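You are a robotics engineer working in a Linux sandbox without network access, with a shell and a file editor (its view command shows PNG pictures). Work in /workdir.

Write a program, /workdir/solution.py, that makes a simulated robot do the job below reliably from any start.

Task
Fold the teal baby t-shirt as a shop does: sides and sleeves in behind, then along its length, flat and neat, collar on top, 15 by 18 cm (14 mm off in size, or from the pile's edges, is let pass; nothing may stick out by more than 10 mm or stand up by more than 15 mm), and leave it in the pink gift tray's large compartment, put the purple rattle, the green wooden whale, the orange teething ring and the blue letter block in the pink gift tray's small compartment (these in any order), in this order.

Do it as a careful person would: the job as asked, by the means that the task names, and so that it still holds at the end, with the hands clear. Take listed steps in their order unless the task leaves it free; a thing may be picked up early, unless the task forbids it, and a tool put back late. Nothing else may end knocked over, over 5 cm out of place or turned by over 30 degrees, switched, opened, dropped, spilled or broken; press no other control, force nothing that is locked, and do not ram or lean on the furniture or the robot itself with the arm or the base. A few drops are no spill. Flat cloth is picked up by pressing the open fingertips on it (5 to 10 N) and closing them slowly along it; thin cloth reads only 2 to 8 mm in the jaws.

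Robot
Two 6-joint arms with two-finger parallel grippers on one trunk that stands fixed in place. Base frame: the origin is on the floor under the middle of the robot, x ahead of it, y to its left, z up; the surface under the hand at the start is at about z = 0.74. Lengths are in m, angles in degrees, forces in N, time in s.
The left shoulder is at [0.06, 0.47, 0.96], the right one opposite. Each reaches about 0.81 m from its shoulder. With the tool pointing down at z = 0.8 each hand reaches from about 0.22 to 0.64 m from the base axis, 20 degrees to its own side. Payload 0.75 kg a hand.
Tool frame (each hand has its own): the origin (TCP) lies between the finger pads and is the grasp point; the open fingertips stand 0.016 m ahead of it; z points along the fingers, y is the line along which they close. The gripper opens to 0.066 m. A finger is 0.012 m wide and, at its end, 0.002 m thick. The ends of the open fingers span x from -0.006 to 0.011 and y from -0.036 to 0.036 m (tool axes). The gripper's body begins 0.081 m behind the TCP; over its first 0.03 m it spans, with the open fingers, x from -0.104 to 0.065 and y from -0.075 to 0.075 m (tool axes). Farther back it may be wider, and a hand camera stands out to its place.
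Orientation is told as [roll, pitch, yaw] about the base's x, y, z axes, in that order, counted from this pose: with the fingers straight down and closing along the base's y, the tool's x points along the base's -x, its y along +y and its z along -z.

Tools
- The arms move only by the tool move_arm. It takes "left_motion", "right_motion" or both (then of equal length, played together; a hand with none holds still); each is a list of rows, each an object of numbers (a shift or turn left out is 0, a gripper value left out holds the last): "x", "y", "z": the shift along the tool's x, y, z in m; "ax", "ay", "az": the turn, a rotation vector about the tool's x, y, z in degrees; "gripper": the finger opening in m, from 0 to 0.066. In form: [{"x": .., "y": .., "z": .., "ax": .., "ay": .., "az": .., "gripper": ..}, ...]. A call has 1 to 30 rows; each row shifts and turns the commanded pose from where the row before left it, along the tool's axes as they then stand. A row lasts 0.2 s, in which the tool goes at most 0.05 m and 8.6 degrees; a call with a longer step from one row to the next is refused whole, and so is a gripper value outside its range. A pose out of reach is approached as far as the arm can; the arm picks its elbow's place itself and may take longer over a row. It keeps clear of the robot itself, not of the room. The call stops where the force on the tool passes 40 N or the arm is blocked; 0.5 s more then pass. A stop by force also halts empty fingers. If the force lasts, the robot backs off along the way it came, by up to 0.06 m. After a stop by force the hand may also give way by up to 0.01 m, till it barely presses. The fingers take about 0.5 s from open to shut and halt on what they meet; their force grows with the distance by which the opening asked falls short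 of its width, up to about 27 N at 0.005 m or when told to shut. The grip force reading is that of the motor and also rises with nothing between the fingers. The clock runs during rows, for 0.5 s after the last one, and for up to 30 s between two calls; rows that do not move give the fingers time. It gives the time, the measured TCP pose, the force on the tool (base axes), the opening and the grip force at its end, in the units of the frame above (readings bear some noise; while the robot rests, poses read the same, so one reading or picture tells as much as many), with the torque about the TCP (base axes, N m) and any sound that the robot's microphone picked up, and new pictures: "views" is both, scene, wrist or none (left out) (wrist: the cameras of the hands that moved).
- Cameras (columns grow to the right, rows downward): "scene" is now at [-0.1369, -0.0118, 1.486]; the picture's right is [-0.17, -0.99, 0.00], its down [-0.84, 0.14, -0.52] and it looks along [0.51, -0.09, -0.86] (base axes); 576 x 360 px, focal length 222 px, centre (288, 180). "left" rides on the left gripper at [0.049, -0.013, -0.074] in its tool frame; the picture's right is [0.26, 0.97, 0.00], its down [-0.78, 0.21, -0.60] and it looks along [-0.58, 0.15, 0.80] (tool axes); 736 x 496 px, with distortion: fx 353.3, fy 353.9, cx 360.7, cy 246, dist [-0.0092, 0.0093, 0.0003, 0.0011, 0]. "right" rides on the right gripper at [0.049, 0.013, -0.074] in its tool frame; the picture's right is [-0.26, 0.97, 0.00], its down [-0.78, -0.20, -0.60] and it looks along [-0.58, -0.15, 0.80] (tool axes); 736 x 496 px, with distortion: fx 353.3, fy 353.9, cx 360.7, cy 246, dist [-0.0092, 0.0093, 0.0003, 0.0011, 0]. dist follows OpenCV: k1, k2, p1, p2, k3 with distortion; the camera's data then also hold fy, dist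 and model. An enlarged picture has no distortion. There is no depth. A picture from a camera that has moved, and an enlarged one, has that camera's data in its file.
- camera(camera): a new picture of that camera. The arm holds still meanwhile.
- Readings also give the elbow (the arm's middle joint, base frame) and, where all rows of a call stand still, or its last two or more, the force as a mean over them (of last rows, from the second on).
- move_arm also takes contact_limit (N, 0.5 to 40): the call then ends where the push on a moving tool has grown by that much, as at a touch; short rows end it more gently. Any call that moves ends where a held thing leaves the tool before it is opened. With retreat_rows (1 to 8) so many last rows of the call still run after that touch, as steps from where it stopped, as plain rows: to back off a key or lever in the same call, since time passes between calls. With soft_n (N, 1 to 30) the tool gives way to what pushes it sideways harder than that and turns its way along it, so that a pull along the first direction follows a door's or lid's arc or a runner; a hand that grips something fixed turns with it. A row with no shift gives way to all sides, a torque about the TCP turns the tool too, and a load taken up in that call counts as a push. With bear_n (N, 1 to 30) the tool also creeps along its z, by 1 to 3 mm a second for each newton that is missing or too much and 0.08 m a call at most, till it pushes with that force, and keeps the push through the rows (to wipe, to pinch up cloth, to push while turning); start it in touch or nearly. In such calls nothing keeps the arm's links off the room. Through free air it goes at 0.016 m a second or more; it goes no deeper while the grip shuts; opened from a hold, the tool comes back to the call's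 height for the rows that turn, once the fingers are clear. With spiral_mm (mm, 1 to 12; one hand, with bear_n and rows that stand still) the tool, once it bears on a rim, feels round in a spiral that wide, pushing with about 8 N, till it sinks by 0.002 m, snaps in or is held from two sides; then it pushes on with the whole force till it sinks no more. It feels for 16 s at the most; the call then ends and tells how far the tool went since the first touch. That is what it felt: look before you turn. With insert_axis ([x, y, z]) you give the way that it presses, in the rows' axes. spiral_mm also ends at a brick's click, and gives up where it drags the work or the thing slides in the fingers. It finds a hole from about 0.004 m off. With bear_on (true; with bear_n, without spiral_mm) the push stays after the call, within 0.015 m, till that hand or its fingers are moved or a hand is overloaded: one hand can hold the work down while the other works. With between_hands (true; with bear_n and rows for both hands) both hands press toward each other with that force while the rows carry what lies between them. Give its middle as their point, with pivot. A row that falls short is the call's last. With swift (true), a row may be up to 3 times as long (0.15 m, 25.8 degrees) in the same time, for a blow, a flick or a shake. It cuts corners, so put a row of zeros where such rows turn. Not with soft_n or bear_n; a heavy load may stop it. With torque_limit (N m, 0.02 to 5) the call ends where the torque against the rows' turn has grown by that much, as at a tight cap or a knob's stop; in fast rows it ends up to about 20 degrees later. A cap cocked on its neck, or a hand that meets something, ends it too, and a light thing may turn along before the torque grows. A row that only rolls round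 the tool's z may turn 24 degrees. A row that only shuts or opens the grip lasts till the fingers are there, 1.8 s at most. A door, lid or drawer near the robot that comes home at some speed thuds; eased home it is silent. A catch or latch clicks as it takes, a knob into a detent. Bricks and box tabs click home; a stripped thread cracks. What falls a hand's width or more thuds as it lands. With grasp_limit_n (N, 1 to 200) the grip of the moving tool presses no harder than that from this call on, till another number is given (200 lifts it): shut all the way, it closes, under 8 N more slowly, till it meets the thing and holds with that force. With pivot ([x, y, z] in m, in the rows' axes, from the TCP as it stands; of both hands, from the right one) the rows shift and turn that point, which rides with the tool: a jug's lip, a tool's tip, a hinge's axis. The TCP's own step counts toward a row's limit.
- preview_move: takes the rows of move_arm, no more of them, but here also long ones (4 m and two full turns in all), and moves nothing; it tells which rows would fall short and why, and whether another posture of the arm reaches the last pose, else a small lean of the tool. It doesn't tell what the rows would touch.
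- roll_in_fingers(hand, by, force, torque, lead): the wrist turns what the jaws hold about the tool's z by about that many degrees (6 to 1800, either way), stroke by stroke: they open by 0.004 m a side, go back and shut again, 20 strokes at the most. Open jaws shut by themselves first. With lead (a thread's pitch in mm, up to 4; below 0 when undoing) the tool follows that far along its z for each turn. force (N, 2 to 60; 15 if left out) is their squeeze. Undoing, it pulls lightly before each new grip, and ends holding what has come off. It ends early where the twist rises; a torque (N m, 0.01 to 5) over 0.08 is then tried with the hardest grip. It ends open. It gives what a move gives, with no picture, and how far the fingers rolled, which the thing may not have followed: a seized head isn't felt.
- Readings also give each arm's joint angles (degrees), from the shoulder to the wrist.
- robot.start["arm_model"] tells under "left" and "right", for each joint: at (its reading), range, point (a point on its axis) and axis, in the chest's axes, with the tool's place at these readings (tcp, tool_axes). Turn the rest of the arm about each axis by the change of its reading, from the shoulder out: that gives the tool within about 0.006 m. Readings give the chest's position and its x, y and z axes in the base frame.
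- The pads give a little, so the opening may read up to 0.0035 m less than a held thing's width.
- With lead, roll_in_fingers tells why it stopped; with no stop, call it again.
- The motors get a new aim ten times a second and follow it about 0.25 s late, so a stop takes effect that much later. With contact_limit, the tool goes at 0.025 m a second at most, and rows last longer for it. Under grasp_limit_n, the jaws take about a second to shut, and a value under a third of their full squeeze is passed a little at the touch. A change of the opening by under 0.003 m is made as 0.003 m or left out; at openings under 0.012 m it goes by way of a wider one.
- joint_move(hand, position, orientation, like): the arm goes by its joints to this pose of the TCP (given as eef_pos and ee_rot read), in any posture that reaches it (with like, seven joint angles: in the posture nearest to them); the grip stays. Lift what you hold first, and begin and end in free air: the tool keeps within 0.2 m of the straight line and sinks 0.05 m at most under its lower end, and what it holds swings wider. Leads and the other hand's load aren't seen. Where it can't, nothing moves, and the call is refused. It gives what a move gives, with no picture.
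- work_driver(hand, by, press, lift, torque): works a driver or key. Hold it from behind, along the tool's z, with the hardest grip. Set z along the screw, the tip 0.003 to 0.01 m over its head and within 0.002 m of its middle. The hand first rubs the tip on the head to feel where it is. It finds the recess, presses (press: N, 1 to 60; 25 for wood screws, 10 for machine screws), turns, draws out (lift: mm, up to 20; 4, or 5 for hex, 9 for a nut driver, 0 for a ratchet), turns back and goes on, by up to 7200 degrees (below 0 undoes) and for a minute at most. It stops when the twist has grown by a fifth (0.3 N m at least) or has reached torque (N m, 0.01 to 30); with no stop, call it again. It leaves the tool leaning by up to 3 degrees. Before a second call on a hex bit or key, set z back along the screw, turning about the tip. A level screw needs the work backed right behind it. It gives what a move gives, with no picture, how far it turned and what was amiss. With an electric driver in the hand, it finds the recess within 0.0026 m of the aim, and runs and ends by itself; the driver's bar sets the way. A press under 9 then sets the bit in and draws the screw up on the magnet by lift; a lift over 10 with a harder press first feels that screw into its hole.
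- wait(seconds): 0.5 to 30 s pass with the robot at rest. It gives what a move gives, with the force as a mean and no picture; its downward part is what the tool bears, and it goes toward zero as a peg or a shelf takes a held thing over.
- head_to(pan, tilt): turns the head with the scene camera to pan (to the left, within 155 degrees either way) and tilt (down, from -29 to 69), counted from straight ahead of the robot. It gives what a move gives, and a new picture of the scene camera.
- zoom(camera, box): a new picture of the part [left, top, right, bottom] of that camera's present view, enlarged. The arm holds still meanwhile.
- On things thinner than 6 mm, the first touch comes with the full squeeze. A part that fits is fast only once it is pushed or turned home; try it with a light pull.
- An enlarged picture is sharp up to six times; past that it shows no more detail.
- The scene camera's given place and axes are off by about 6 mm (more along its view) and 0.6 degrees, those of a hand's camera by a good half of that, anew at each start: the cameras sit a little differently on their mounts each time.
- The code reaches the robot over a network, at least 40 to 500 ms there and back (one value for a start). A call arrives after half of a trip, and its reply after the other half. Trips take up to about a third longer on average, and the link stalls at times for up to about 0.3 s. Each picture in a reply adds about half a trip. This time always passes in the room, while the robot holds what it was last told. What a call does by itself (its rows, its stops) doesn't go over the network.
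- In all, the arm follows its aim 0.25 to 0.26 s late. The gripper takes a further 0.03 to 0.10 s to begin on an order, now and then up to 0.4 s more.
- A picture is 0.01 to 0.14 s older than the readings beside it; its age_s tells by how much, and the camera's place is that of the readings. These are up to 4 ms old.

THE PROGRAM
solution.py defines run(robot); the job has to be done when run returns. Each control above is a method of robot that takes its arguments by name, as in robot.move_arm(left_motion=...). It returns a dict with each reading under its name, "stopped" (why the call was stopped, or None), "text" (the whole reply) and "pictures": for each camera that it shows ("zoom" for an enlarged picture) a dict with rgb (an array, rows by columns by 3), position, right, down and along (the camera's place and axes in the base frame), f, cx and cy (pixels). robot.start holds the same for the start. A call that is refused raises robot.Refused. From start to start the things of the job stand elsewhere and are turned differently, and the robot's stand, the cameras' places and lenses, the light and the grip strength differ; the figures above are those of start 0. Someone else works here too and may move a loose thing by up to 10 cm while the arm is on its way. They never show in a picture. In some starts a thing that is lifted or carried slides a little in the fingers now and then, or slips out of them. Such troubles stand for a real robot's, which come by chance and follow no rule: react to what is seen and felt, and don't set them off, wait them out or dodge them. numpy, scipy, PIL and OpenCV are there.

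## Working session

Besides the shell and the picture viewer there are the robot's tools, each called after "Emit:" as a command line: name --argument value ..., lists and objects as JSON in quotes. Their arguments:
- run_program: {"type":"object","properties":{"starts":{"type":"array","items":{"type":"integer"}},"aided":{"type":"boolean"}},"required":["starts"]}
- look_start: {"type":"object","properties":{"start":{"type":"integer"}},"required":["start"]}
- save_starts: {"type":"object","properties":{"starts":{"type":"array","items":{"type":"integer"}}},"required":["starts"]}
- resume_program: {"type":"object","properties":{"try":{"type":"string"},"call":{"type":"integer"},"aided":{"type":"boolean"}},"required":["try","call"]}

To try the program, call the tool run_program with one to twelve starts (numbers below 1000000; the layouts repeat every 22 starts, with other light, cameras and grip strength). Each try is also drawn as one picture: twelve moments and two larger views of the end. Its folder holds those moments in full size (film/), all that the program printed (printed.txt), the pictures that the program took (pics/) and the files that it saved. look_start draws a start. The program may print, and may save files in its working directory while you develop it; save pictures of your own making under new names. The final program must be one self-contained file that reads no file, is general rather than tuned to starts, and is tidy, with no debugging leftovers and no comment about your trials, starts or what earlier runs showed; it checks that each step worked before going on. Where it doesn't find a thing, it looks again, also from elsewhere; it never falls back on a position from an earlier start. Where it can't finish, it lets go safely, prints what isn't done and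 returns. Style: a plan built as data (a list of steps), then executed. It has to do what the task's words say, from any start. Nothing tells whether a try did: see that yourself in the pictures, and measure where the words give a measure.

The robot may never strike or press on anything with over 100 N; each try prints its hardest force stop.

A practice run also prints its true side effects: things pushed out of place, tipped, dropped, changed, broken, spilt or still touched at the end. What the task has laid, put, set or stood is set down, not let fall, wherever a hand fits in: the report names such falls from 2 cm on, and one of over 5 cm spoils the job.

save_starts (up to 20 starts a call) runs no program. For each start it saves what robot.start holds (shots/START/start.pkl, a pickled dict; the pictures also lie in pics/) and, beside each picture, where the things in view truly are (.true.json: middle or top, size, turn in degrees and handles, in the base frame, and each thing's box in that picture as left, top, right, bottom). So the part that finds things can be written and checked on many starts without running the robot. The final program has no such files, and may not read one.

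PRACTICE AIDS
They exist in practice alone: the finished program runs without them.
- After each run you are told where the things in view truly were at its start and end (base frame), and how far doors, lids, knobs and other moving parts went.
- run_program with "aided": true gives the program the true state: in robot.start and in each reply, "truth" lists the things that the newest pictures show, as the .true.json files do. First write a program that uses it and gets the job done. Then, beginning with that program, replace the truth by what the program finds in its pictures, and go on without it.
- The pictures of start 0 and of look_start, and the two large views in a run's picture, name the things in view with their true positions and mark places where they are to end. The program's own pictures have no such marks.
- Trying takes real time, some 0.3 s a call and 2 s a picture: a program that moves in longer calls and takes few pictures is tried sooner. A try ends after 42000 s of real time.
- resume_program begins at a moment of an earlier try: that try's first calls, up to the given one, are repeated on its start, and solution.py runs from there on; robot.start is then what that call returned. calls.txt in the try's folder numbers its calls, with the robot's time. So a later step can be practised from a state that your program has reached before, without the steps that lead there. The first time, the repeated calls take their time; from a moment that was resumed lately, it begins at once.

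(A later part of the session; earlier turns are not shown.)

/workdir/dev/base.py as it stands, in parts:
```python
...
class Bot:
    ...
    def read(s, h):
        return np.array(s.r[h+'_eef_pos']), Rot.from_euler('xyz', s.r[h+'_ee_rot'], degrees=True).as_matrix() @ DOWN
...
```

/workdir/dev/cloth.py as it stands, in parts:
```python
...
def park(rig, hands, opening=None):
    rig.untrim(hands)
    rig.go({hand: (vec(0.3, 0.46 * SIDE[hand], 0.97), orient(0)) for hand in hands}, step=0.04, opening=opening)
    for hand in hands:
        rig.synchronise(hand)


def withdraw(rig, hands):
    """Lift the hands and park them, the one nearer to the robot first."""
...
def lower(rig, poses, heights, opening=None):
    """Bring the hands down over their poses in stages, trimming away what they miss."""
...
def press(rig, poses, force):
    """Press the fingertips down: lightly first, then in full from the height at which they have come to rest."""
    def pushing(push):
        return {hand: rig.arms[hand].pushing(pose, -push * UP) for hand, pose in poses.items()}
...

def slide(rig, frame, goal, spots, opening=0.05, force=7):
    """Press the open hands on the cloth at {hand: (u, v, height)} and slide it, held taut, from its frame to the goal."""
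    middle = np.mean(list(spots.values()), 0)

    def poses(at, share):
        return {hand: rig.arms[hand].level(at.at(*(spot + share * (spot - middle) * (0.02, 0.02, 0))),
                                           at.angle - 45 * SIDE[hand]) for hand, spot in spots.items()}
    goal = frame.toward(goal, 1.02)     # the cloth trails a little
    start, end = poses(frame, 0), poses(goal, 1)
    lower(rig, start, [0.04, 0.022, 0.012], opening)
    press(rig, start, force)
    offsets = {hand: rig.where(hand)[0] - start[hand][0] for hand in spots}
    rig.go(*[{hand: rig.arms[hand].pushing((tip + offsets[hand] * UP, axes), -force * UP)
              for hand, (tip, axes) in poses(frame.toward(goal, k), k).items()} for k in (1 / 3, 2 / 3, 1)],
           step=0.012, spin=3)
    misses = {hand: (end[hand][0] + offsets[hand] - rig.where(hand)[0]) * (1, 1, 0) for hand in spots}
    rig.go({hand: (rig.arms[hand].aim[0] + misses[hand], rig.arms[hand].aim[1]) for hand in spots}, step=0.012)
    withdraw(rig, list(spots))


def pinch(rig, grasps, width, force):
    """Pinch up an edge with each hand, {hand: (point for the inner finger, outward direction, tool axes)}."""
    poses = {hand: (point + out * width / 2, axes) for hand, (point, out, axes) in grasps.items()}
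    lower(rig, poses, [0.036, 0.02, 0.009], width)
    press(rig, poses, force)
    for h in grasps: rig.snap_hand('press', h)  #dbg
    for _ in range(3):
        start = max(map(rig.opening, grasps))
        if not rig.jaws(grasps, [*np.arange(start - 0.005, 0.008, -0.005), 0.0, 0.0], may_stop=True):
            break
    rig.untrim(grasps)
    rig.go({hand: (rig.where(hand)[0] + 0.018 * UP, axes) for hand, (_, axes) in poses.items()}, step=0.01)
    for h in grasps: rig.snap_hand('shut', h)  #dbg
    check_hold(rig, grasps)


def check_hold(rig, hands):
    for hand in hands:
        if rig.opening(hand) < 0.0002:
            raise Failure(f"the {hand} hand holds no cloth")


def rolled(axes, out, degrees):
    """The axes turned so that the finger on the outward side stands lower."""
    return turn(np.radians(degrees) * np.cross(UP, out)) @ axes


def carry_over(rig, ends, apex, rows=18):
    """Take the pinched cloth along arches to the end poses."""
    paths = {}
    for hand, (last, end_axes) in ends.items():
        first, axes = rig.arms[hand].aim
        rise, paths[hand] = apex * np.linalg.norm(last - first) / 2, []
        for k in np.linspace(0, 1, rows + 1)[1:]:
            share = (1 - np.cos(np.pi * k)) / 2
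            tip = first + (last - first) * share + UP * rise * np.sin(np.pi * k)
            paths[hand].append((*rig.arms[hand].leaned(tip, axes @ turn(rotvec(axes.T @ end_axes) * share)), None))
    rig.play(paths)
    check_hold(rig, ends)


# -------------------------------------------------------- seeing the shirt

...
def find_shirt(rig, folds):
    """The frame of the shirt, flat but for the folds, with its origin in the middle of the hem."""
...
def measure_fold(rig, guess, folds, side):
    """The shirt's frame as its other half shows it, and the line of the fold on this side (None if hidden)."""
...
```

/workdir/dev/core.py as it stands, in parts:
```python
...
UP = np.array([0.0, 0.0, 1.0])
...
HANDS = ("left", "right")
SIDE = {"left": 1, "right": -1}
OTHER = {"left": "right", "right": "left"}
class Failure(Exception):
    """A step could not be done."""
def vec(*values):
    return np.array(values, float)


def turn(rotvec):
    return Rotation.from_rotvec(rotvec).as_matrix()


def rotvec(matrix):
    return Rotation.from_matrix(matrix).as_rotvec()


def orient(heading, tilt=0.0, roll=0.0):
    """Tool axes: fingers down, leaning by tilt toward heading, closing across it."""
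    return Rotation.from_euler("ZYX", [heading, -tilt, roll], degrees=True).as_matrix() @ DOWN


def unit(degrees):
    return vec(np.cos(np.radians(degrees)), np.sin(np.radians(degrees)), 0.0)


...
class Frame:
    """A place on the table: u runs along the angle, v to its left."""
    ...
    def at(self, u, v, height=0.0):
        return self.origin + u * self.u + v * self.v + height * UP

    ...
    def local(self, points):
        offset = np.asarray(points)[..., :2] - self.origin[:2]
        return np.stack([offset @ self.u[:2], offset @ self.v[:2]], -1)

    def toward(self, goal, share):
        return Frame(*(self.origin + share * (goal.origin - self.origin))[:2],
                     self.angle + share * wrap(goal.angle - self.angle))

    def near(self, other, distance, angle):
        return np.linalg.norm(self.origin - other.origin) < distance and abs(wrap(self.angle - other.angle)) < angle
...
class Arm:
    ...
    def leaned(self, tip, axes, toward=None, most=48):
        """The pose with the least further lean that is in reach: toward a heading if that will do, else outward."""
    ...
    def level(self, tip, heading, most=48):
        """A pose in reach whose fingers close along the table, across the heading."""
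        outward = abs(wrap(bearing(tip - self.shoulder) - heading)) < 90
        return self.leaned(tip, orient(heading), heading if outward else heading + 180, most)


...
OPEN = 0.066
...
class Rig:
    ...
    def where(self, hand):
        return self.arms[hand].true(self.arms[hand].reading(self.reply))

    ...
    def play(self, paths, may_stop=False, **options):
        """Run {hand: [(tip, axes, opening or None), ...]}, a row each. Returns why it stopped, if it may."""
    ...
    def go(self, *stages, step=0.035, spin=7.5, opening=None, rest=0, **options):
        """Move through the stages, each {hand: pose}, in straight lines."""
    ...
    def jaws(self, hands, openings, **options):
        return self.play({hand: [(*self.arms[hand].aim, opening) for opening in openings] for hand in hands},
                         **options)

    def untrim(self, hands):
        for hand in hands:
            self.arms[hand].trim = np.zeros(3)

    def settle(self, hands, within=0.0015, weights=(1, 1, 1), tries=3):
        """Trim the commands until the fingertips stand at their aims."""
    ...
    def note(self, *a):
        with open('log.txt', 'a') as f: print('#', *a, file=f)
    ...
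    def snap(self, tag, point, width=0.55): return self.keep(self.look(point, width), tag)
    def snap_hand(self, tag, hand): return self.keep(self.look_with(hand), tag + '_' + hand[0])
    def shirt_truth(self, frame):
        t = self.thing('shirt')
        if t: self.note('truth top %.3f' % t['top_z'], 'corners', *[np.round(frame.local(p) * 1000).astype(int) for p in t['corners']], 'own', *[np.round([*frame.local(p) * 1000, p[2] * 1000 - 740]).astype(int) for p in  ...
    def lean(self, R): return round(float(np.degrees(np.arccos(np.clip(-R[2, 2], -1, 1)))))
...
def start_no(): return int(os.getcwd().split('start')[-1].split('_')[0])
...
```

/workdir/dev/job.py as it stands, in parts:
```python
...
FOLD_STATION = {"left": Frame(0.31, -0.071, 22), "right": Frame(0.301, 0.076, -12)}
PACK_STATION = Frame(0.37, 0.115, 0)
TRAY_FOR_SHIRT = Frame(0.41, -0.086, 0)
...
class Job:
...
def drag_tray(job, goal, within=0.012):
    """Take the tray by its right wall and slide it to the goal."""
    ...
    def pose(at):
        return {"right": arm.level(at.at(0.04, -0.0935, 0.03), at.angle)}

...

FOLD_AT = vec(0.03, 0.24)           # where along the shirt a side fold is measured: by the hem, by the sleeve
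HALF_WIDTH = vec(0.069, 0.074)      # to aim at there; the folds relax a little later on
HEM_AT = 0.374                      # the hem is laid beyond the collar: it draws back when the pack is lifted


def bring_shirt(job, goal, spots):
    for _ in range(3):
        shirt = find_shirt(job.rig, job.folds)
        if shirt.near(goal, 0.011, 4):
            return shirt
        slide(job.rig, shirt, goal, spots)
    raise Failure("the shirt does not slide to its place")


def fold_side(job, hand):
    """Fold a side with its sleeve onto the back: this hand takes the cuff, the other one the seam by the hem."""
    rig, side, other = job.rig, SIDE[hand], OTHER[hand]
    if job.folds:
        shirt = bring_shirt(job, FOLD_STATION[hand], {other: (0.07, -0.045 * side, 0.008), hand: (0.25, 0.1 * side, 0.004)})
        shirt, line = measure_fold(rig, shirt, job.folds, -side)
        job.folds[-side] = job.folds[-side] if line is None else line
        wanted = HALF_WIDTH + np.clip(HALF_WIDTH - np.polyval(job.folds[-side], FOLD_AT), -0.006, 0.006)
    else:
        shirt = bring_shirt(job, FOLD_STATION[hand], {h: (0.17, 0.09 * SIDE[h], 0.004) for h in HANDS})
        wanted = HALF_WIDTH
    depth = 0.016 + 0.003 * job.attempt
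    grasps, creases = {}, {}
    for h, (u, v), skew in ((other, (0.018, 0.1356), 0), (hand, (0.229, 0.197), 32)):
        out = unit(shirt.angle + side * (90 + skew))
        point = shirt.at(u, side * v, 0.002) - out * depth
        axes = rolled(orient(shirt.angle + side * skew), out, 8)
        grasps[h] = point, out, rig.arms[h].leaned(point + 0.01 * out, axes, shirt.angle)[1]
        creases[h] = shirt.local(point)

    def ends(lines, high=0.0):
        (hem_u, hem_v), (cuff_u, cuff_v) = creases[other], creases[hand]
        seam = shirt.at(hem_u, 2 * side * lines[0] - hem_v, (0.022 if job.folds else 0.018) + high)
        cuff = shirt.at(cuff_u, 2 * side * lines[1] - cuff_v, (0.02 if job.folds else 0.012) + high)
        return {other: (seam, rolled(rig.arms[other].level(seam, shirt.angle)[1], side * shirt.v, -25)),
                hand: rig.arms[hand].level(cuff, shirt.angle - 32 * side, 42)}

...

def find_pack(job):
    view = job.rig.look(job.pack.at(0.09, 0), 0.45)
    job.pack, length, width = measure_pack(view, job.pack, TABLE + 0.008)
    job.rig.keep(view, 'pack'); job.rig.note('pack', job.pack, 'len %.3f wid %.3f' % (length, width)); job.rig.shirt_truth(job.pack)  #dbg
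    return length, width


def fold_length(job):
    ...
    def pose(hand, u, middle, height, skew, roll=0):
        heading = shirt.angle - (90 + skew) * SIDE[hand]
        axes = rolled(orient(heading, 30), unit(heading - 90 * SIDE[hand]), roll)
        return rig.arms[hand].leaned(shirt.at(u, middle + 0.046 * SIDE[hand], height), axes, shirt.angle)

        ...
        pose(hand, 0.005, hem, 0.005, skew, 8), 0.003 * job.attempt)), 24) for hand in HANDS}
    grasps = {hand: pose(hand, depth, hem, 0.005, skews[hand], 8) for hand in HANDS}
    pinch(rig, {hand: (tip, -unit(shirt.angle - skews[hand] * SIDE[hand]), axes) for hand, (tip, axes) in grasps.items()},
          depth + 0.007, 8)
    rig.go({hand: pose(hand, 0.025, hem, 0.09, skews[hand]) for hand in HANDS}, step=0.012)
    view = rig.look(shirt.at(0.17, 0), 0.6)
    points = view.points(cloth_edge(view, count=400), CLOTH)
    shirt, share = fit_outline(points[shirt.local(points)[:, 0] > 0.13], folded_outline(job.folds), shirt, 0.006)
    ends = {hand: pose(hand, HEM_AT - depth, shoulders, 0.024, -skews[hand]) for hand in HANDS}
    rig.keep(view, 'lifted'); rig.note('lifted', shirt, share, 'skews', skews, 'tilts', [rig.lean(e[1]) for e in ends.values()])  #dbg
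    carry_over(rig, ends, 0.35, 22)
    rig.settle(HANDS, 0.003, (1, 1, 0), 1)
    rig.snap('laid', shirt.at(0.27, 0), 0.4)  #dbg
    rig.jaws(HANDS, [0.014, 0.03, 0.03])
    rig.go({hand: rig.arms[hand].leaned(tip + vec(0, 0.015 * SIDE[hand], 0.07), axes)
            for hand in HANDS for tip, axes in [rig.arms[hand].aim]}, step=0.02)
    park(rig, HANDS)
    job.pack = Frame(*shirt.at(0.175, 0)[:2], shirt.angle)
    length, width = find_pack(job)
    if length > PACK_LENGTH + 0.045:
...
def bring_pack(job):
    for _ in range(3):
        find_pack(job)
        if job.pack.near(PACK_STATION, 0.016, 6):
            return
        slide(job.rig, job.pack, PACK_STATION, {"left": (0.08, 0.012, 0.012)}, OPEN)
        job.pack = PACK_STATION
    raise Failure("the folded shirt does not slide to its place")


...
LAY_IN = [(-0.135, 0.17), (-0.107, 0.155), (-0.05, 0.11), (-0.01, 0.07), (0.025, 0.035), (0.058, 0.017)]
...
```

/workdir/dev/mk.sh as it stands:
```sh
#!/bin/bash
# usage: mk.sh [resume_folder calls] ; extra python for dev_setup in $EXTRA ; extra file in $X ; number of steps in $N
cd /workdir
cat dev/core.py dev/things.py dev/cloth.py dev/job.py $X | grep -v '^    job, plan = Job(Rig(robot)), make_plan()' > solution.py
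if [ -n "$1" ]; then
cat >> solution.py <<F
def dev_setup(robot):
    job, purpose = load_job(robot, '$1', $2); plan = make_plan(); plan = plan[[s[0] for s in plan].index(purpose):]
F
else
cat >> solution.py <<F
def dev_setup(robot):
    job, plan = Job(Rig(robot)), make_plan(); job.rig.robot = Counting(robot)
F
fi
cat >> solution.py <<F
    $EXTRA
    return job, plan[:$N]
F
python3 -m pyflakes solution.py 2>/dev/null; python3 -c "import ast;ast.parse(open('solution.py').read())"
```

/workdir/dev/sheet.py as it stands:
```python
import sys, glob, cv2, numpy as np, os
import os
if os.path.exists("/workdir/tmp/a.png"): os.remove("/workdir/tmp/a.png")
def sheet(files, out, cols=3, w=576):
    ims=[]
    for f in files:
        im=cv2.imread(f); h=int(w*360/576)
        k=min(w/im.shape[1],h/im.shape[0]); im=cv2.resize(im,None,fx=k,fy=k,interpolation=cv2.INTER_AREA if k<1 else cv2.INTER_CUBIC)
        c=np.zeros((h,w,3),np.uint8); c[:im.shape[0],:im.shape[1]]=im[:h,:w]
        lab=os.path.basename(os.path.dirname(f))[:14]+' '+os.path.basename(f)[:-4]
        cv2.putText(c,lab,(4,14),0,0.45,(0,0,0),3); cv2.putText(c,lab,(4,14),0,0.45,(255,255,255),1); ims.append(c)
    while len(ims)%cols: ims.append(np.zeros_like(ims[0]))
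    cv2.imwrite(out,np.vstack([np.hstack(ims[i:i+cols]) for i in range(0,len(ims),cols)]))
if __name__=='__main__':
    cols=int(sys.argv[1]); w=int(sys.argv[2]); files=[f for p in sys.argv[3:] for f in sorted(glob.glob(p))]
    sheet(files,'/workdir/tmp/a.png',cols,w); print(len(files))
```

```bash
cd /workdir && cp dev/cloth.py dev/cloth_025.py && cp dev/job.py dev/job_025.py && python3 - <<'EOF'
import re
p='dev/cloth.py'; s=open(p).read()
a=s.index('def slide('); b=s.index('def pinch(')
s=s[:a]+'''def slide(rig, frame, goal, spots, force=8):
    """Press the open hands on the cloth at {hand: (u, v, height, heading)} and slide it from its frame to the goal."""
    def poses(at):
        return {hand: rig.arms[hand].level(at.at(*spot[:3]), at.angle + spot[3]) for hand, spot in spots.items()}
    goal = frame.toward(goal, 1.02)     # the cloth trails a little
    start, end = poses(frame), poses(goal)
    lower(rig, start, [0.04, 0.022, 0.012], OPEN)
    press(rig, start, force)
    offsets = {hand: rig.where(hand)[0] - start[hand][0] for hand in spots}
    rig.go(*[{hand: rig.arms[hand].pushing((tip + offsets[hand] * UP, axes), -force * UP)
              for hand, (tip, axes) in poses(frame.toward(goal, k)).items()} for k in (1 / 3, 2 / 3, 1)],
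           step=0.012, spin=3)
    misses = {hand: (end[hand][0] + offsets[hand] - rig.where(hand)[0]) * (1, 1, 0) for hand in spots}
    rig.go({hand: (rig.arms[hand].aim[0] + misses[hand], rig.arms[hand].aim[1]) for hand in spots}, step=0.012)
    withdraw(rig, list(spots))


'''+s[b:]
a=s.index('def carry_over('); b=s.index('# -------------------------------------------------------- seeing')
s=s[:a]+'''def lay_over(rig, ends, rows=10):
    """Bring the cloth, which hangs from the hands, down to the end poses along quarter circles."""
    paths = {}
    for hand, (last, end_axes) in ends.items():
        first, axes = rig.arms[hand].aim
        paths[hand] = []
        for k in np.linspace(0, 1, rows + 1)[1:]:
            out, down = np.sin(np.pi / 2 * k), 1 - np.cos(np.pi / 2 * k)
            tip = first + (last - first) * (out, out, down)
            paths[hand].append((*rig.arms[hand].leaned(tip, axes @ turn(rotvec(axes.T @ end_axes) * out)), None))
    rig.play(paths)
    check_hold(rig, ends)


'''+s[b:]
open(p,'w').write(s)

p='dev/job.py'; s=open(p).read()
a=s.index('FOLD_AT = '); b=s.index('def find_pack(')
s=s[:a]+'''FOLD_AT = vec(0.03, 0.24)           # where along the shirt a side fold is measured: by the hem, by the sleeve
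HALF_WIDTH = vec(0.060, 0.071)      # to aim at there; the folds give a little when the pack is lifted, most at the hem
HEM_AT = 0.36                       # the hem is laid beyond the neck: it draws back when the pack is lifted
PEEL = vec(0.012, 0.008)  #dbg


def bring_shirt(job, goal, spots):
    for within in (0.012, 0.018, 0.025):
        shirt = find_shirt(job.rig, job.folds)
        if shirt.near(goal, within, 4):
            return shirt
        slide(job.rig, shirt, goal, spots)
    raise Failure("the shirt does not slide to its place")


def fold_side(job, hand):
    """Fold a side with its sleeve onto the back: this hand takes the cuff, the other one the seam by the hem."""
    rig, side, other = job.rig, SIDE[hand], OTHER[hand]
    if job.folds:
        shirt = bring_shirt(job, FOLD_STATION[hand], {other: (0.07, 0.02 * side, 0.004, 90 * side),
                                                      hand: (0.25, 0.1 * side, 0.004, -45 * side)})
        shirt, line = measure_fold(rig, shirt, job.folds, -side)
        job.folds[-side] = job.folds[-side] if line is None else line
        wanted = HALF_WIDTH + np.clip(HALF_WIDTH - np.polyval(job.folds[-side], FOLD_AT), -0.004, 0.004)
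    else:
        shirt = bring_shirt(job, FOLD_STATION[hand], {h: (0.19, 0.09 * SIDE[h], 0.004, -45 * SIDE[h]) for h in HANDS})
        wanted = HALF_WIDTH
    depth = 0.016 + 0.003 * job.attempt
    grasps, creases = {}, {}
    for h, (u, v), skew in ((other, (0.018, 0.1356), 0), (hand, (0.229, 0.197), 32)):
        out = unit(shirt.angle + side * (90 + skew))
        point = shirt.at(u, side * v, 0.002) - out * depth
        axes = rolled(orient(shirt.angle + side * skew), out, 8)
        grasps[h] = point, out, rig.arms[h].leaned(point + 0.01 * out, axes, shirt.angle)[1]
        creases[h] = shirt.local(point)

    def ends(lines):
        (hem_u, hem_v), (cuff_u, cuff_v) = creases[other], creases[hand]
        seam = shirt.at(hem_u, 2 * side * lines[0] - hem_v, 0.022 if job.folds else 0.018)
        cuff = shirt.at(cuff_u, 2 * side * lines[1] - cuff_v, 0.022 if job.folds else 0.014)
        return {other: (seam, rolled(rig.arms[other].level(seam, shirt.angle)[1], side * shirt.v, -25)),
                hand: rig.arms[hand].level(cuff, shirt.angle - 32 * side, 42)}

    pinch(rig, grasps, depth + 0.007, 6)
    rig.go({h: rig.arms[h].level(shirt.at(creases[h][0], side * (line + 0.012), side * creases[h][1] - line + rise), shirt.angle)
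            for h, line, rise in zip((other, hand), wanted, PEEL)}, step=0.012)
    shirt, _ = measure_fold(rig, shirt, job.folds, side)
    lines = wanted + vec(0.004, 0.007)
    lay_over(rig, ends(lines))
    for _ in range(2):
        shirt, line = measure_fold(rig, shirt, job.folds, side)
        excess = np.zeros(2) if line is None else np.polyval(line, FOLD_AT) - wanted + 0.001
        if abs(excess).max() < 0.002:
            break
        lines = vec(*[side * (shirt.local(rig.arms[h].aim[0]) + creases[h])[1] / 2 for h in (other, hand)])
        lines = np.maximum(lines - np.clip(0.9 * excess, -0.006, 0.006), wanted - 0.004)
        rig.note('wanted', wanted, 'lines', lines, 'tilts', [rig.lean(e[1]) for e in ends(lines).values()])  #dbg
        rig.go(ends(lines), step=0.008)
    measure_fold(rig, shirt, job.folds, side)  #dbg
    rig.jaws(HANDS, [0.012, 0.016, 0.016])
    withdraw(rig, HANDS)
    shirt, line = measure_fold(rig, shirt, job.folds, side)
    rig.shirt_truth(shirt)  #dbg
    if line is None or np.polyval(line, FOLD_AT).max() > 0.1:
        raise Failure("the side has not stayed folded")
    job.folds[side] = line


'''+s[b:]
s=s.replace('''    ends = {hand: pose(hand, HEM_AT - depth, shoulders, 0.024, -skews[hand]) for hand in HANDS}
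''','''    ends = {hand: pose(hand, HEM_AT - depth, shoulders, 0.026, -skews[hand]) for hand in HANDS}
''')
s=s.replace('''    carry_over(rig, ends, 0.35, 22)
''','''    rig.go({hand: pose(hand, 0.165, (hem + shoulders) / 2, 0.19 - depth, 0) for hand in HANDS}, step=0.014)
    rig.snap('apex', shirt.at(0.22, 0, 0.05), 0.5); rig.shirt_truth(shirt)  #dbg
    lay_over(rig, ends, 14)
    rig.snap('over', shirt.at(0.27, 0), 0.4); rig.shirt_truth(shirt)  #dbg
''')
s=s.replace('''{"left": (0.08, 0.012, 0.012)}, OPEN)''','''{"left": (0.08, 0.012, 0.012, -45)})''')
s=s.replace("shirt.at(u, middle + 0.046 * SIDE[hand], height)","shirt.at(u, middle + 0.042 * SIDE[hand], height)")
open(p,'w').write(s)
EOF
cat > dev/x1.py <<'EOF'

def tr(rig, tag, frame, at=None, width=0.4):
    rig.snap(tag, frame.at(0.09, 0) if at is None else at, width); rig.note(tag); rig.shirt_truth(frame)

def top_views(rig, tray, tag):
    for u, tilt in ((-0.055, -15), (0.0, -15)):
        rig.go({'right': rig.arms['right'].leaned(tray.at(u, -0.02, 0.17), orient(tray.angle, tilt))}, step=0.04, rest=1, opening=OPEN); rig.snap_hand(tag, 'right')
    park(rig, ['right'])
    with open('frames.pkl', 'ab') as f: pickle.dump((tag, *tray.origin[:2], tray.angle), f)

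def lay_in(job):
    rig = job.rig
    P = VARIANTS[start_no() % 2]; rig.note(P)
    find_pack(job)
    drag_tray(job, Frame(*(TRAY_FOR_SHIRT.origin + (job.pack.origin - PACK_STATION.origin) * (0, 1, 0))[:2], 0), 0.008)
    pack, tray, depth = job.pack, job.tray, P['depth']

    def poses(at, u, height, roll=0, half=P['half'] + P['stretch']):
        return {hand: rig.arms[hand].leaned(at.at(u, half * SIDE[hand], height), rolled(
            orient(heading, 30), -at.u, roll), heading) for hand in HANDS for heading in [at.angle - 90 * SIDE[hand]]}

    pinch(rig, {hand: (tip, -pack.u, axes) for hand, (tip, axes) in poses(pack, depth, 0.008, 9, P['half']).items()},
          depth + 0.009, P['force'])
    tr(rig, 'pinched', pack)
    rig.go(poses(pack, 0.015, 0.04), poses(pack, 0.02, 0.12), poses(pack, 0.02, 0.2), step=0.015)
    rig.settle(HANDS, 0.003, tries=1)
    tr(rig, 'hang', pack, pack.at(0.02, 0, 0.12), 0.35)
    rig.go(poses(tray, LAY_IN[0][0], 0.21), step=0.02, spin=4)
    rig.untrim(HANDS)
    check_hold(rig, HANDS)
    rig.go(*[poses(tray, u + P['du'] * k / 5, height) for k, (u, height) in enumerate(LAY_IN)], step=0.012)
    rig.settle(HANDS, 0.003, (1, 1, 0), 1)
    tr(rig, 'in', tray, tray.at(0, 0))
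    end = LAY_IN[-1][0] + P['du']
    rig.play({h: [(*poses(tray, end + o / 2 * P['follow'], 0.018 + o * 0.2)[h], o) for o in (0.014, 0.024, 0.032, 0.032)] for h in HANDS})
    rig.go(poses(tray, end + 0.016 * P['follow'], 0.05), poses(tray, 0.06, 0.13), step=0.012)
    park(rig, HANDS)
    tr(rig, 'done', tray, tray.at(0, 0), 0.35)
    top_views(rig, tray, 'top')

VARIANTS = {0: dict(depth=0.021, force=6, du=0.008, half=0.046, stretch=0.002, follow=1),
            1: dict(depth=0.028, force=6, du=0.004, half=0.046, stretch=0.002, follow=1)}
ATTEMPTS = 2
EOF
X=dev/x1.py N=7 dev/mk.sh
```

```text
(no output)
```

Emit:
run_program --starts '[34,27]' --aided true

```text
start 34: the program ran to its end; ended at 314 s after 213 calls; force stops 0; side effects: none; picture: runs/027_start34/film.png
truly, at the start (base frame, m): pink gift tray's large compartment top [0.311, -0.317, 0.744], turned -88.0 degrees; teal baby t-shirt middle [0.383, 0.025, 0.742], its own corners (two of the hem, then the upper outer ends) [[0.19, -0.095, 0.742], [0.212, 0.173, 0.744], [0.487, 0.226, 0.743], [0.453, -0.191, 0.743]], the middle of its top edge [0.543, 0.012, 0.742], 100% lying open; purple rattle middle [0.208, 0.323, 0.756], turned 126.0 degrees; pink gift tray's small compartment top [0.477, -0.312, 0.744], turned -88.0 degrees; green wooden whale middle [0.553, 0.354, 0.75], turned 71.0 degrees; orange teething ring middle [0.371, 0.267, 0.748], turned 24.0 degrees; blue letter block middle [0.387, 0.432, 0.758], turned -52.0 degrees; pink gift tray middle [0.369, -0.315, 0.765], turned -88.0 degrees; green puzzle box middle [0.34, -0.755, 0.758], turned -93.0 degrees; orange jacks box middle [0.44, -0.765, 0.755], turned -83.0 degrees; blue marble box middle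 [0.24, -0.755, 0.758], turned -85.0 degrees
truly, at the end (base frame, m): pink gift tray's large compartment top [0.43, -0.073, 0.744], turned -92.0 degrees; teal baby t-shirt middle [0.443, -0.078, 0.756], its own corners (two of the hem, then the upper outer ends) [[0.382, -0.127, 0.759], [0.356, -0.066, 0.754], [0.406, -0.071, 0.757], [0.407, -0.025, 0.755]], the middle of its top edge [0.369, -0.049, 0.76], 26% lying open; purple rattle middle [0.208, 0.323, 0.756], turned 126.0 degrees; pink gift tray's small compartment top [0.597, -0.078, 0.744], turned -92.0 degrees; green wooden whale middle [0.553, 0.354, 0.75], turned 71.0 degrees; orange teething ring middle [0.371, 0.267, 0.748], turned 24.0 degrees; blue letter block middle [0.387, 0.432, 0.758], turned -52.0 degrees; green puzzle box middle [0.34, -0.755, 0.758], turned -93.0 degrees; blue marble box middle [0.24, -0.755, 0.758], turned -85.0 degrees; orange jacks box middle [0.44, -0.765, 0.755], turned -83.0 degrees
Done.

start 27: the program ran to its end; ended at 308 s after 213 calls; force stops 0; side effects: none; picture: runs/027_start27/film.png
truly, at the start (base frame, m): pink gift tray's large compartment top [0.441, -0.309, 0.744], turned -86.0 degrees; teal baby t-shirt middle [0.445, 0.076, 0.742], its own corners (two of the hem, then the upper outer ends) [[0.251, -0.041, 0.742], [0.276, 0.227, 0.745], [0.551, 0.277, 0.743], [0.513, -0.14, 0.743]], the middle of its top edge [0.605, 0.062, 0.742], 100% lying open; purple rattle middle [0.303, 0.299, 0.756], turned 17.0 degrees; pink gift tray's small compartment top [0.607, -0.297, 0.744], turned -86.0 degrees; green wooden whale middle [0.445, 0.378, 0.75], turned -2.0 degrees; orange teething ring middle [0.365, 0.396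, 0.748], turned -88.0 degrees; blue letter block middle [0.32, 0.459, 0.758], turned 94.0 degrees; pink gift tray middle [0.499, -0.304, 0.765], turned -86.0 degrees
truly, at the end (base frame, m): pink gift tray's large compartment top [0.415, -0.075, 0.744], turned -90.0 degrees; teal baby t-shirt middle [0.429, -0.076, 0.759], its own corners (two of the hem, then the upper outer ends) [[0.351, -0.099, 0.748], [0.357, -0.03, 0.751], [0.391, -0.096, 0.757], [0.404, -0.014, 0.752]], the middle of its top edge [0.343, -0.074, 0.747], 23% lying open; purple rattle middle [0.303, 0.299, 0.756], turned 17.0 degrees; pink gift tray's small compartment top [0.581, -0.076, 0.744], turned -90.0 degrees; green wooden whale middle [0.445, 0.378, 0.75], turned -2.0 degrees; orange teething ring middle [0.365, 0.396, 0.748], turned -88.0 degrees; blue letter block middle [0.32, 0.459, 0.758], turned 94.0 degrees; blue marble box middle [0.29, -0.705, 0.758], turned -85.0 degrees; green puzzle box middle [0.39, -0.705, 0.758], turned -93.0 degrees; orange jacks box middle [0.49, -0.715, 0.755], turned -83.0 degrees; red domino box middle [0.295, -0.825, 0.757], turned -87.0 degrees; yellow crayon box middle [0.395, -0.825, 0.751], turned -94.0 degrees
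Done.
```

```bash
cd /workdir; for k in 34 27; do sed -n '/STEP fold the left/,$p' runs/027_start$k/log.txt | grep '^#' | grep -v 'CALL\|# tray' | sed 's/array//g; s/Frame//' | cut -c1-170; done; cat > dev/show.sh <<'EOF'
#!/bin/bash
# usage: show.sh RUN tag... ; a row of pictures for each start of the run (tag:n takes the n-th of that tag, -1 the last)
cd /workdir; r=$1; shift; files=""
for d in runs/${r}_start*; do for t in "$@"; do n=${t#*:}; [ "$n" = "$t" ] && n=-1
f=$(python3 -c "import glob;g=sorted(glob.glob('$d/d???_${t%%:*}.jpg'));print(g[$n] if len(g)>max($n,-1-($n)) else 'tmp/none.jpg')"); files="$files $f"; done; done
[ -f tmp/none.jpg ] || python3 -c "import cv2,numpy as np;cv2.imwrite('tmp/none.jpg',np.zeros((36,57,3),np.uint8))"
python3 dev/sheet.py ${COLS:-4} ${W:-480} $files
EOF
chmod +x dev/show.sh; dev/show.sh 027 shirt apex over pack:0 pinched hang done top_r:0
```

```text
# STEP fold the left side and sleeve in 0
# shirt (0.1979, 0.0376, -4.1) 1.0
# shirt (0.3109, -0.0814, 22.5) 1.0
# fold 1 (0.2994, -0.0689, 22.6) 1.0 664 (([0.0576, 0.0612]), ([0.02, 0.31]))
# fold 1 (0.2993, -0.0712, 22.8) 1.0 551 (([0.059 , 0.0569]), ([0.02, 0.24]))
# wanted [0.06  0.071] lines [0.06503834 0.08468455] tilts [25, 25]
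# fold 1 (0.2994, -0.0733, 24.6) 0.65 540 (([0.062 , 0.0593]), ([0.02, 0.26]))
# wanted [0.06  0.071] lines [0.06302818 0.08805454] tilts [25, 22]
# fold 1 (0.2979, -0.0749, 26.6) 0.69 545 (([0.0622, 0.0606]), ([0.02, 0.28]))
# fold 1 (0.2886, -0.0796, 27.5) 0.77 441 (([0.0628, 0.0567]), ([0.02, 0.31]))
# truth top 0.770 corners [   9 -136] [ 270 -212] [360  40] [10 61] own [   9 -136    2] [14  9 23] [279 -14  18] [ 270 -212    2] neck [346  -6]
# STEP fold the right side and sleeve in 0
# shirt (0.2889, -0.0790, 27.4) 0.81
# shirt (0.3134, 0.1020, -20.7) 0.99
# shirt (0.2987, 0.0803, -15.3) 1.0
# fold 1 (0.2986, 0.0801, -15.2) 0.94 456 (([0.0633, 0.0563]), ([0.02, 0.31]))
# fold -1 (0.2900, 0.0717, -16.1) 0.88 437 (([0.0667, 0.0891]), ([0.02, 0.31]))
# fold -1 (0.2896, 0.0708, -14.2) 1.0 351 (([0.0566, 0.0798]), ([0.02, 0.23]))
# wanted [0.05674854 0.075     ] lines [0.05974515 0.08004199] tilts [25, 35]
# fold -1 (0.2901, 0.0744, -14.2) 1.0 339 (([0.058 , 0.0776]), ([0.02, 0.22]))
# wanted [0.05674854 0.075     ] lines [0.05952819 0.07872782] tilts [25, 39]
# fold -1 (0.2897, 0.0724, -11.8) 1.0 326 (([0.0544, 0.0773]), ([0.02, 0.2 ]))
# fold -1 (0.2904, 0.0808, -15.3) 0.91 712 (([0.0587, 0.0797]), ([0.02, 0.31]))
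# truth top 0.779 corners [314 -94] [341  42] [ 1 60] [  3 -61] own [ 8 -2 22] [ 1  5 12] [277 -17  13] [267  26  31] neck [335 -18]
# STEP fold the shirt along its length 0
# shirt (0.2905, 0.0800, -15.0) 0.91
# lifted (0.2645, 0.0880, -15.1) 0.9346733668341709 skews {'left': 0, 'right': 0} tilts [39, 30]
# truth top 0.913 corners [330 -90] [362  35] [165  50] [159 -72] own [179 -20 167] [152  -5 170] [289 -14  13] [280  29  29] neck [347 -12]
# truth top 0.780 corners [335 -89] [362  36] [213  53] [204 -81] own [350 -26  34] [328 -16  36] [291 -14   9] [289  30  13] neck [347 -11]
# pack (0.4557, 0.0228, -17.2) len 0.180 wid 0.144
# truth top 0.780 corners [168 -59] [169  47] [ 3 63] [  3 -71] own [163  -5   5] [171  -1   8] [86  2 10] [78 46 14] neck [139  10]
# STEP bring the folded shirt near 0
# pack (0.4558, 0.0238, -17.8) len 0.181 wid 0.144
# truth top 0.780 corners [169 -58] [169  48] [ 2 62] [  3 -72] own [163  -4   5] [172   0   8] [86  2 10] [78 46 14] neck [139  10]
# pack (0.3596, 0.1213, 1.2) len 0.179 wid 0.144
# truth top 0.775 corners [  2 -69] [169 -60] [172  46] [ 4 65] own [165  -6   5] [173  -3   7] [86  3 10] [80 48 11] neck [142  10]
# STEP lay the shirt in the large compartment 0
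# {'depth': 0.021, 'force': 6, 'du': 0.008, 'half': 0.046, 'stretch': 0.002, 'follow': 1}
# pack (0.3595, 0.1210, 1.5) len 0.179 wid 0.144
# truth top 0.775 corners [  2 -69] [169 -61] [173  45] [ 4 65] own [165  -6   5] [173  -4   7] [87  3 10] [81 48 11] neck [142   9]
# pinched
# truth top 0.773 corners [  6 -70] [160 -53] [160  56] [ 3 66] own [155  -1   6] [162   7   3] [79  7 10] [69 52 12] neck [132  16]
# hang
# truth top 0.952 corners [ 18 -66] [ 80 -80] [72 47] [23 66] own [ 52 -51  44] [50  2 37] [ 27   3 106] [ 39  50 110] neck [21 17]
# in
# truth top 0.782 corners [ 71 -65] [66 58] [-69  72] [-64 -89] own [-48 -53  20] [-79   6  16] [-28   2  17] [-28  49  15] neck [-64  24]
# done
# truth top 0.779 corners [ 96 -59] [100  61] [-39  89] [-46 -84] own [-33 -49  19] [-60  12  14] [-10   8  17] [-10  54  15] neck [-47  29]
# STEP fold the left side and sleeve in 0
# shirt (0.2673, 0.0926, -5.6) 1.0
# shirt (0.3007, -0.0805, 23.6) 0.93
# fold 1 (0.2904, -0.0654, 22.7) 0.97 689 (([0.0651, 0.0662]), ([0.02, 0.31]))
# fold 1 (0.2918, -0.0625, 22.0) 0.99 557 (([0.0596, 0.0585]), ([0.02, 0.25]))
# wanted [0.06  0.071] lines [0.06247814 0.08433361] tilts [25, 22]
# fold 1 (0.2888, -0.0573, 22.0) 0.82 573 (([0.0539, 0.0596]), ([0.02, 0.27]))
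# wanted [0.06  0.071] lines [0.06413333 0.08738344] tilts [25, 18]
# fold 1 (0.2850, -0.0540, 23.2) 0.78 561 (([0.0515, 0.059 ]), ([0.02, 0.3 ]))
# fold 1 (0.2833, -0.0668, 25.6) 0.77 441 (([0.0612, 0.0599]), ([0.02, 0.31]))
# truth top 0.774 corners [  11 -138] [ 268 -206] [353  47] [ 2 60] own [  11 -138    2] [10  3 18] [268 -22  27] [ 268 -206    2] neck [340   1]
# STEP fold the right side and sleeve in 0
# shirt (0.2834, -0.0663, 25.5) 0.91
# shirt (0.3112, 0.0994, -18.7) 0.99
# shirt (0.2954, 0.0791, -13.6) 1.0
# fold 1 (0.2949, 0.0784, -13.6) 1.0 464 (([0.0631, 0.0608]), ([0.02, 0.31]))
# fold -1 (0.2865, 0.0690, -13.3) 1.0 403 (([0.07  , 0.0776]), ([0.02, 0.31]))
# fold -1 (0.2868, 0.0672, -12.4) 1.0 353 (([0.0619, 0.0658]), ([0.02, 0.23]))
# wanted [0.05689538 0.075     ] lines [0.054755   0.08902151] tilts [25, 29]
# fold -1 (0.2871, 0.0732, -15.4) 1.0 342 (([0.0602, 0.0652]), ([0.02, 0.24]))
# wanted [0.05689538 0.075     ] lines [0.05334999 0.0917695 ] tilts [25, 26]
# fold -1 (0.2892, 0.0817, -20.3) 1.0 347 (([0.06  , 0.0663]), ([0.02, 0.25]))
# fold -1 (0.2898, 0.0858, -21.6) 0.93 705 (([0.0657, 0.067 ]), ([0.02, 0.31]))
# truth top 0.771 corners [334 -68] [334  54] [-5 55] [  0 -67] own [ 5 -1 27] [ 0  4 12] [264 -20  19] [246  56  26] neck [333  -7]
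# STEP fold the shirt along its length 0
# shirt (0.2900, 0.0855, -21.6) 0.98
# lifted (0.2711, 0.1043, -23.0) 0.9647058823529412 skews {'left': 0, 'right': 24} tilts [46, 30]
# truth top 0.920 corners [342 -67] [337  56] [159  58] [145 -69] own [183  -5 156] [174   8 170] [271 -21  19] [250  55  25] neck [340  -5]
# truth top 0.780 corners [342 -67] [337  56] [191  52] [190 -70] own [350  -3  23] [334   6  39] [274 -22  15] [257  55  16] neck [340  -5]
# pack (0.4528, 0.0217, -23.3) len 0.175 wid 0.138
# truth top 0.783 corners [158 -48] [159  57] [-12  55] [ -8 -66] own [155   2   1] [163  11   6] [ 75 -16  16] [55 61 19] neck [139   4]
# STEP bring the folded shirt near 0
# pack (0.4527, 0.0219, -23.5) len 0.175 wid 0.139
# truth top 0.783 corners [158 -48] [159  57] [-12  55] [ -8 -67] own [155   2   1] [163  11   6] [ 75 -16  16] [55 61 19] neck [139   4]
# pack (0.3590, 0.1205, 2.5) len 0.178 wid 0.137
# truth top 0.778 corners [ -8 -60] [159 -50] [164  58] [-7 60] own [158   2   2] [167  11   5] [ 77 -15  14] [58 65 18] neck [141   5]
# STEP lay the shirt in the large compartment 0
# {'depth': 0.028, 'force': 6, 'du': 0.004, 'half': 0.046, 'stretch': 0.002, 'follow': 1}
# pack (0.3590, 0.1202, 2.7) len 0.178 wid 0.137
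# truth top 0.778 corners [ -8 -60] [159 -51] [164  58] [-7 60] own [158   1   2] [167  11   5] [ 77 -15  14] [58 65 18] neck [141   5]
# pinched
# truth top 0.775 corners [  2 -70] [144 -58] [154  55] [ 0 62] own [147  -4   2] [154  11   3] [ 69 -17  15] [49 64 14] neck [132   1]
# hang
# truth top 0.956 corners [ 57 -68] [71 58] [12 62] [ 17 -66] own [ 44 -15  49] [43 30 38] [ 26 -17 113] [ 33  61 136] neck [17 -4]
# in
# truth top 0.779 corners [-72 -68] [ 61 -62] [65 49] [-75  66] own [-71 -25  10] [-65  46  12] [-31 -21  17] [-17  61  11] neck [-78  -2]
# done
# truth top 0.783 corners [-65 -60] [ 81 -53] [75 64] [-65  77] own [-60 -18   8] [-54  51  11] [-20 -15  17] [-7 67 12] neck [-68   7]
16
```

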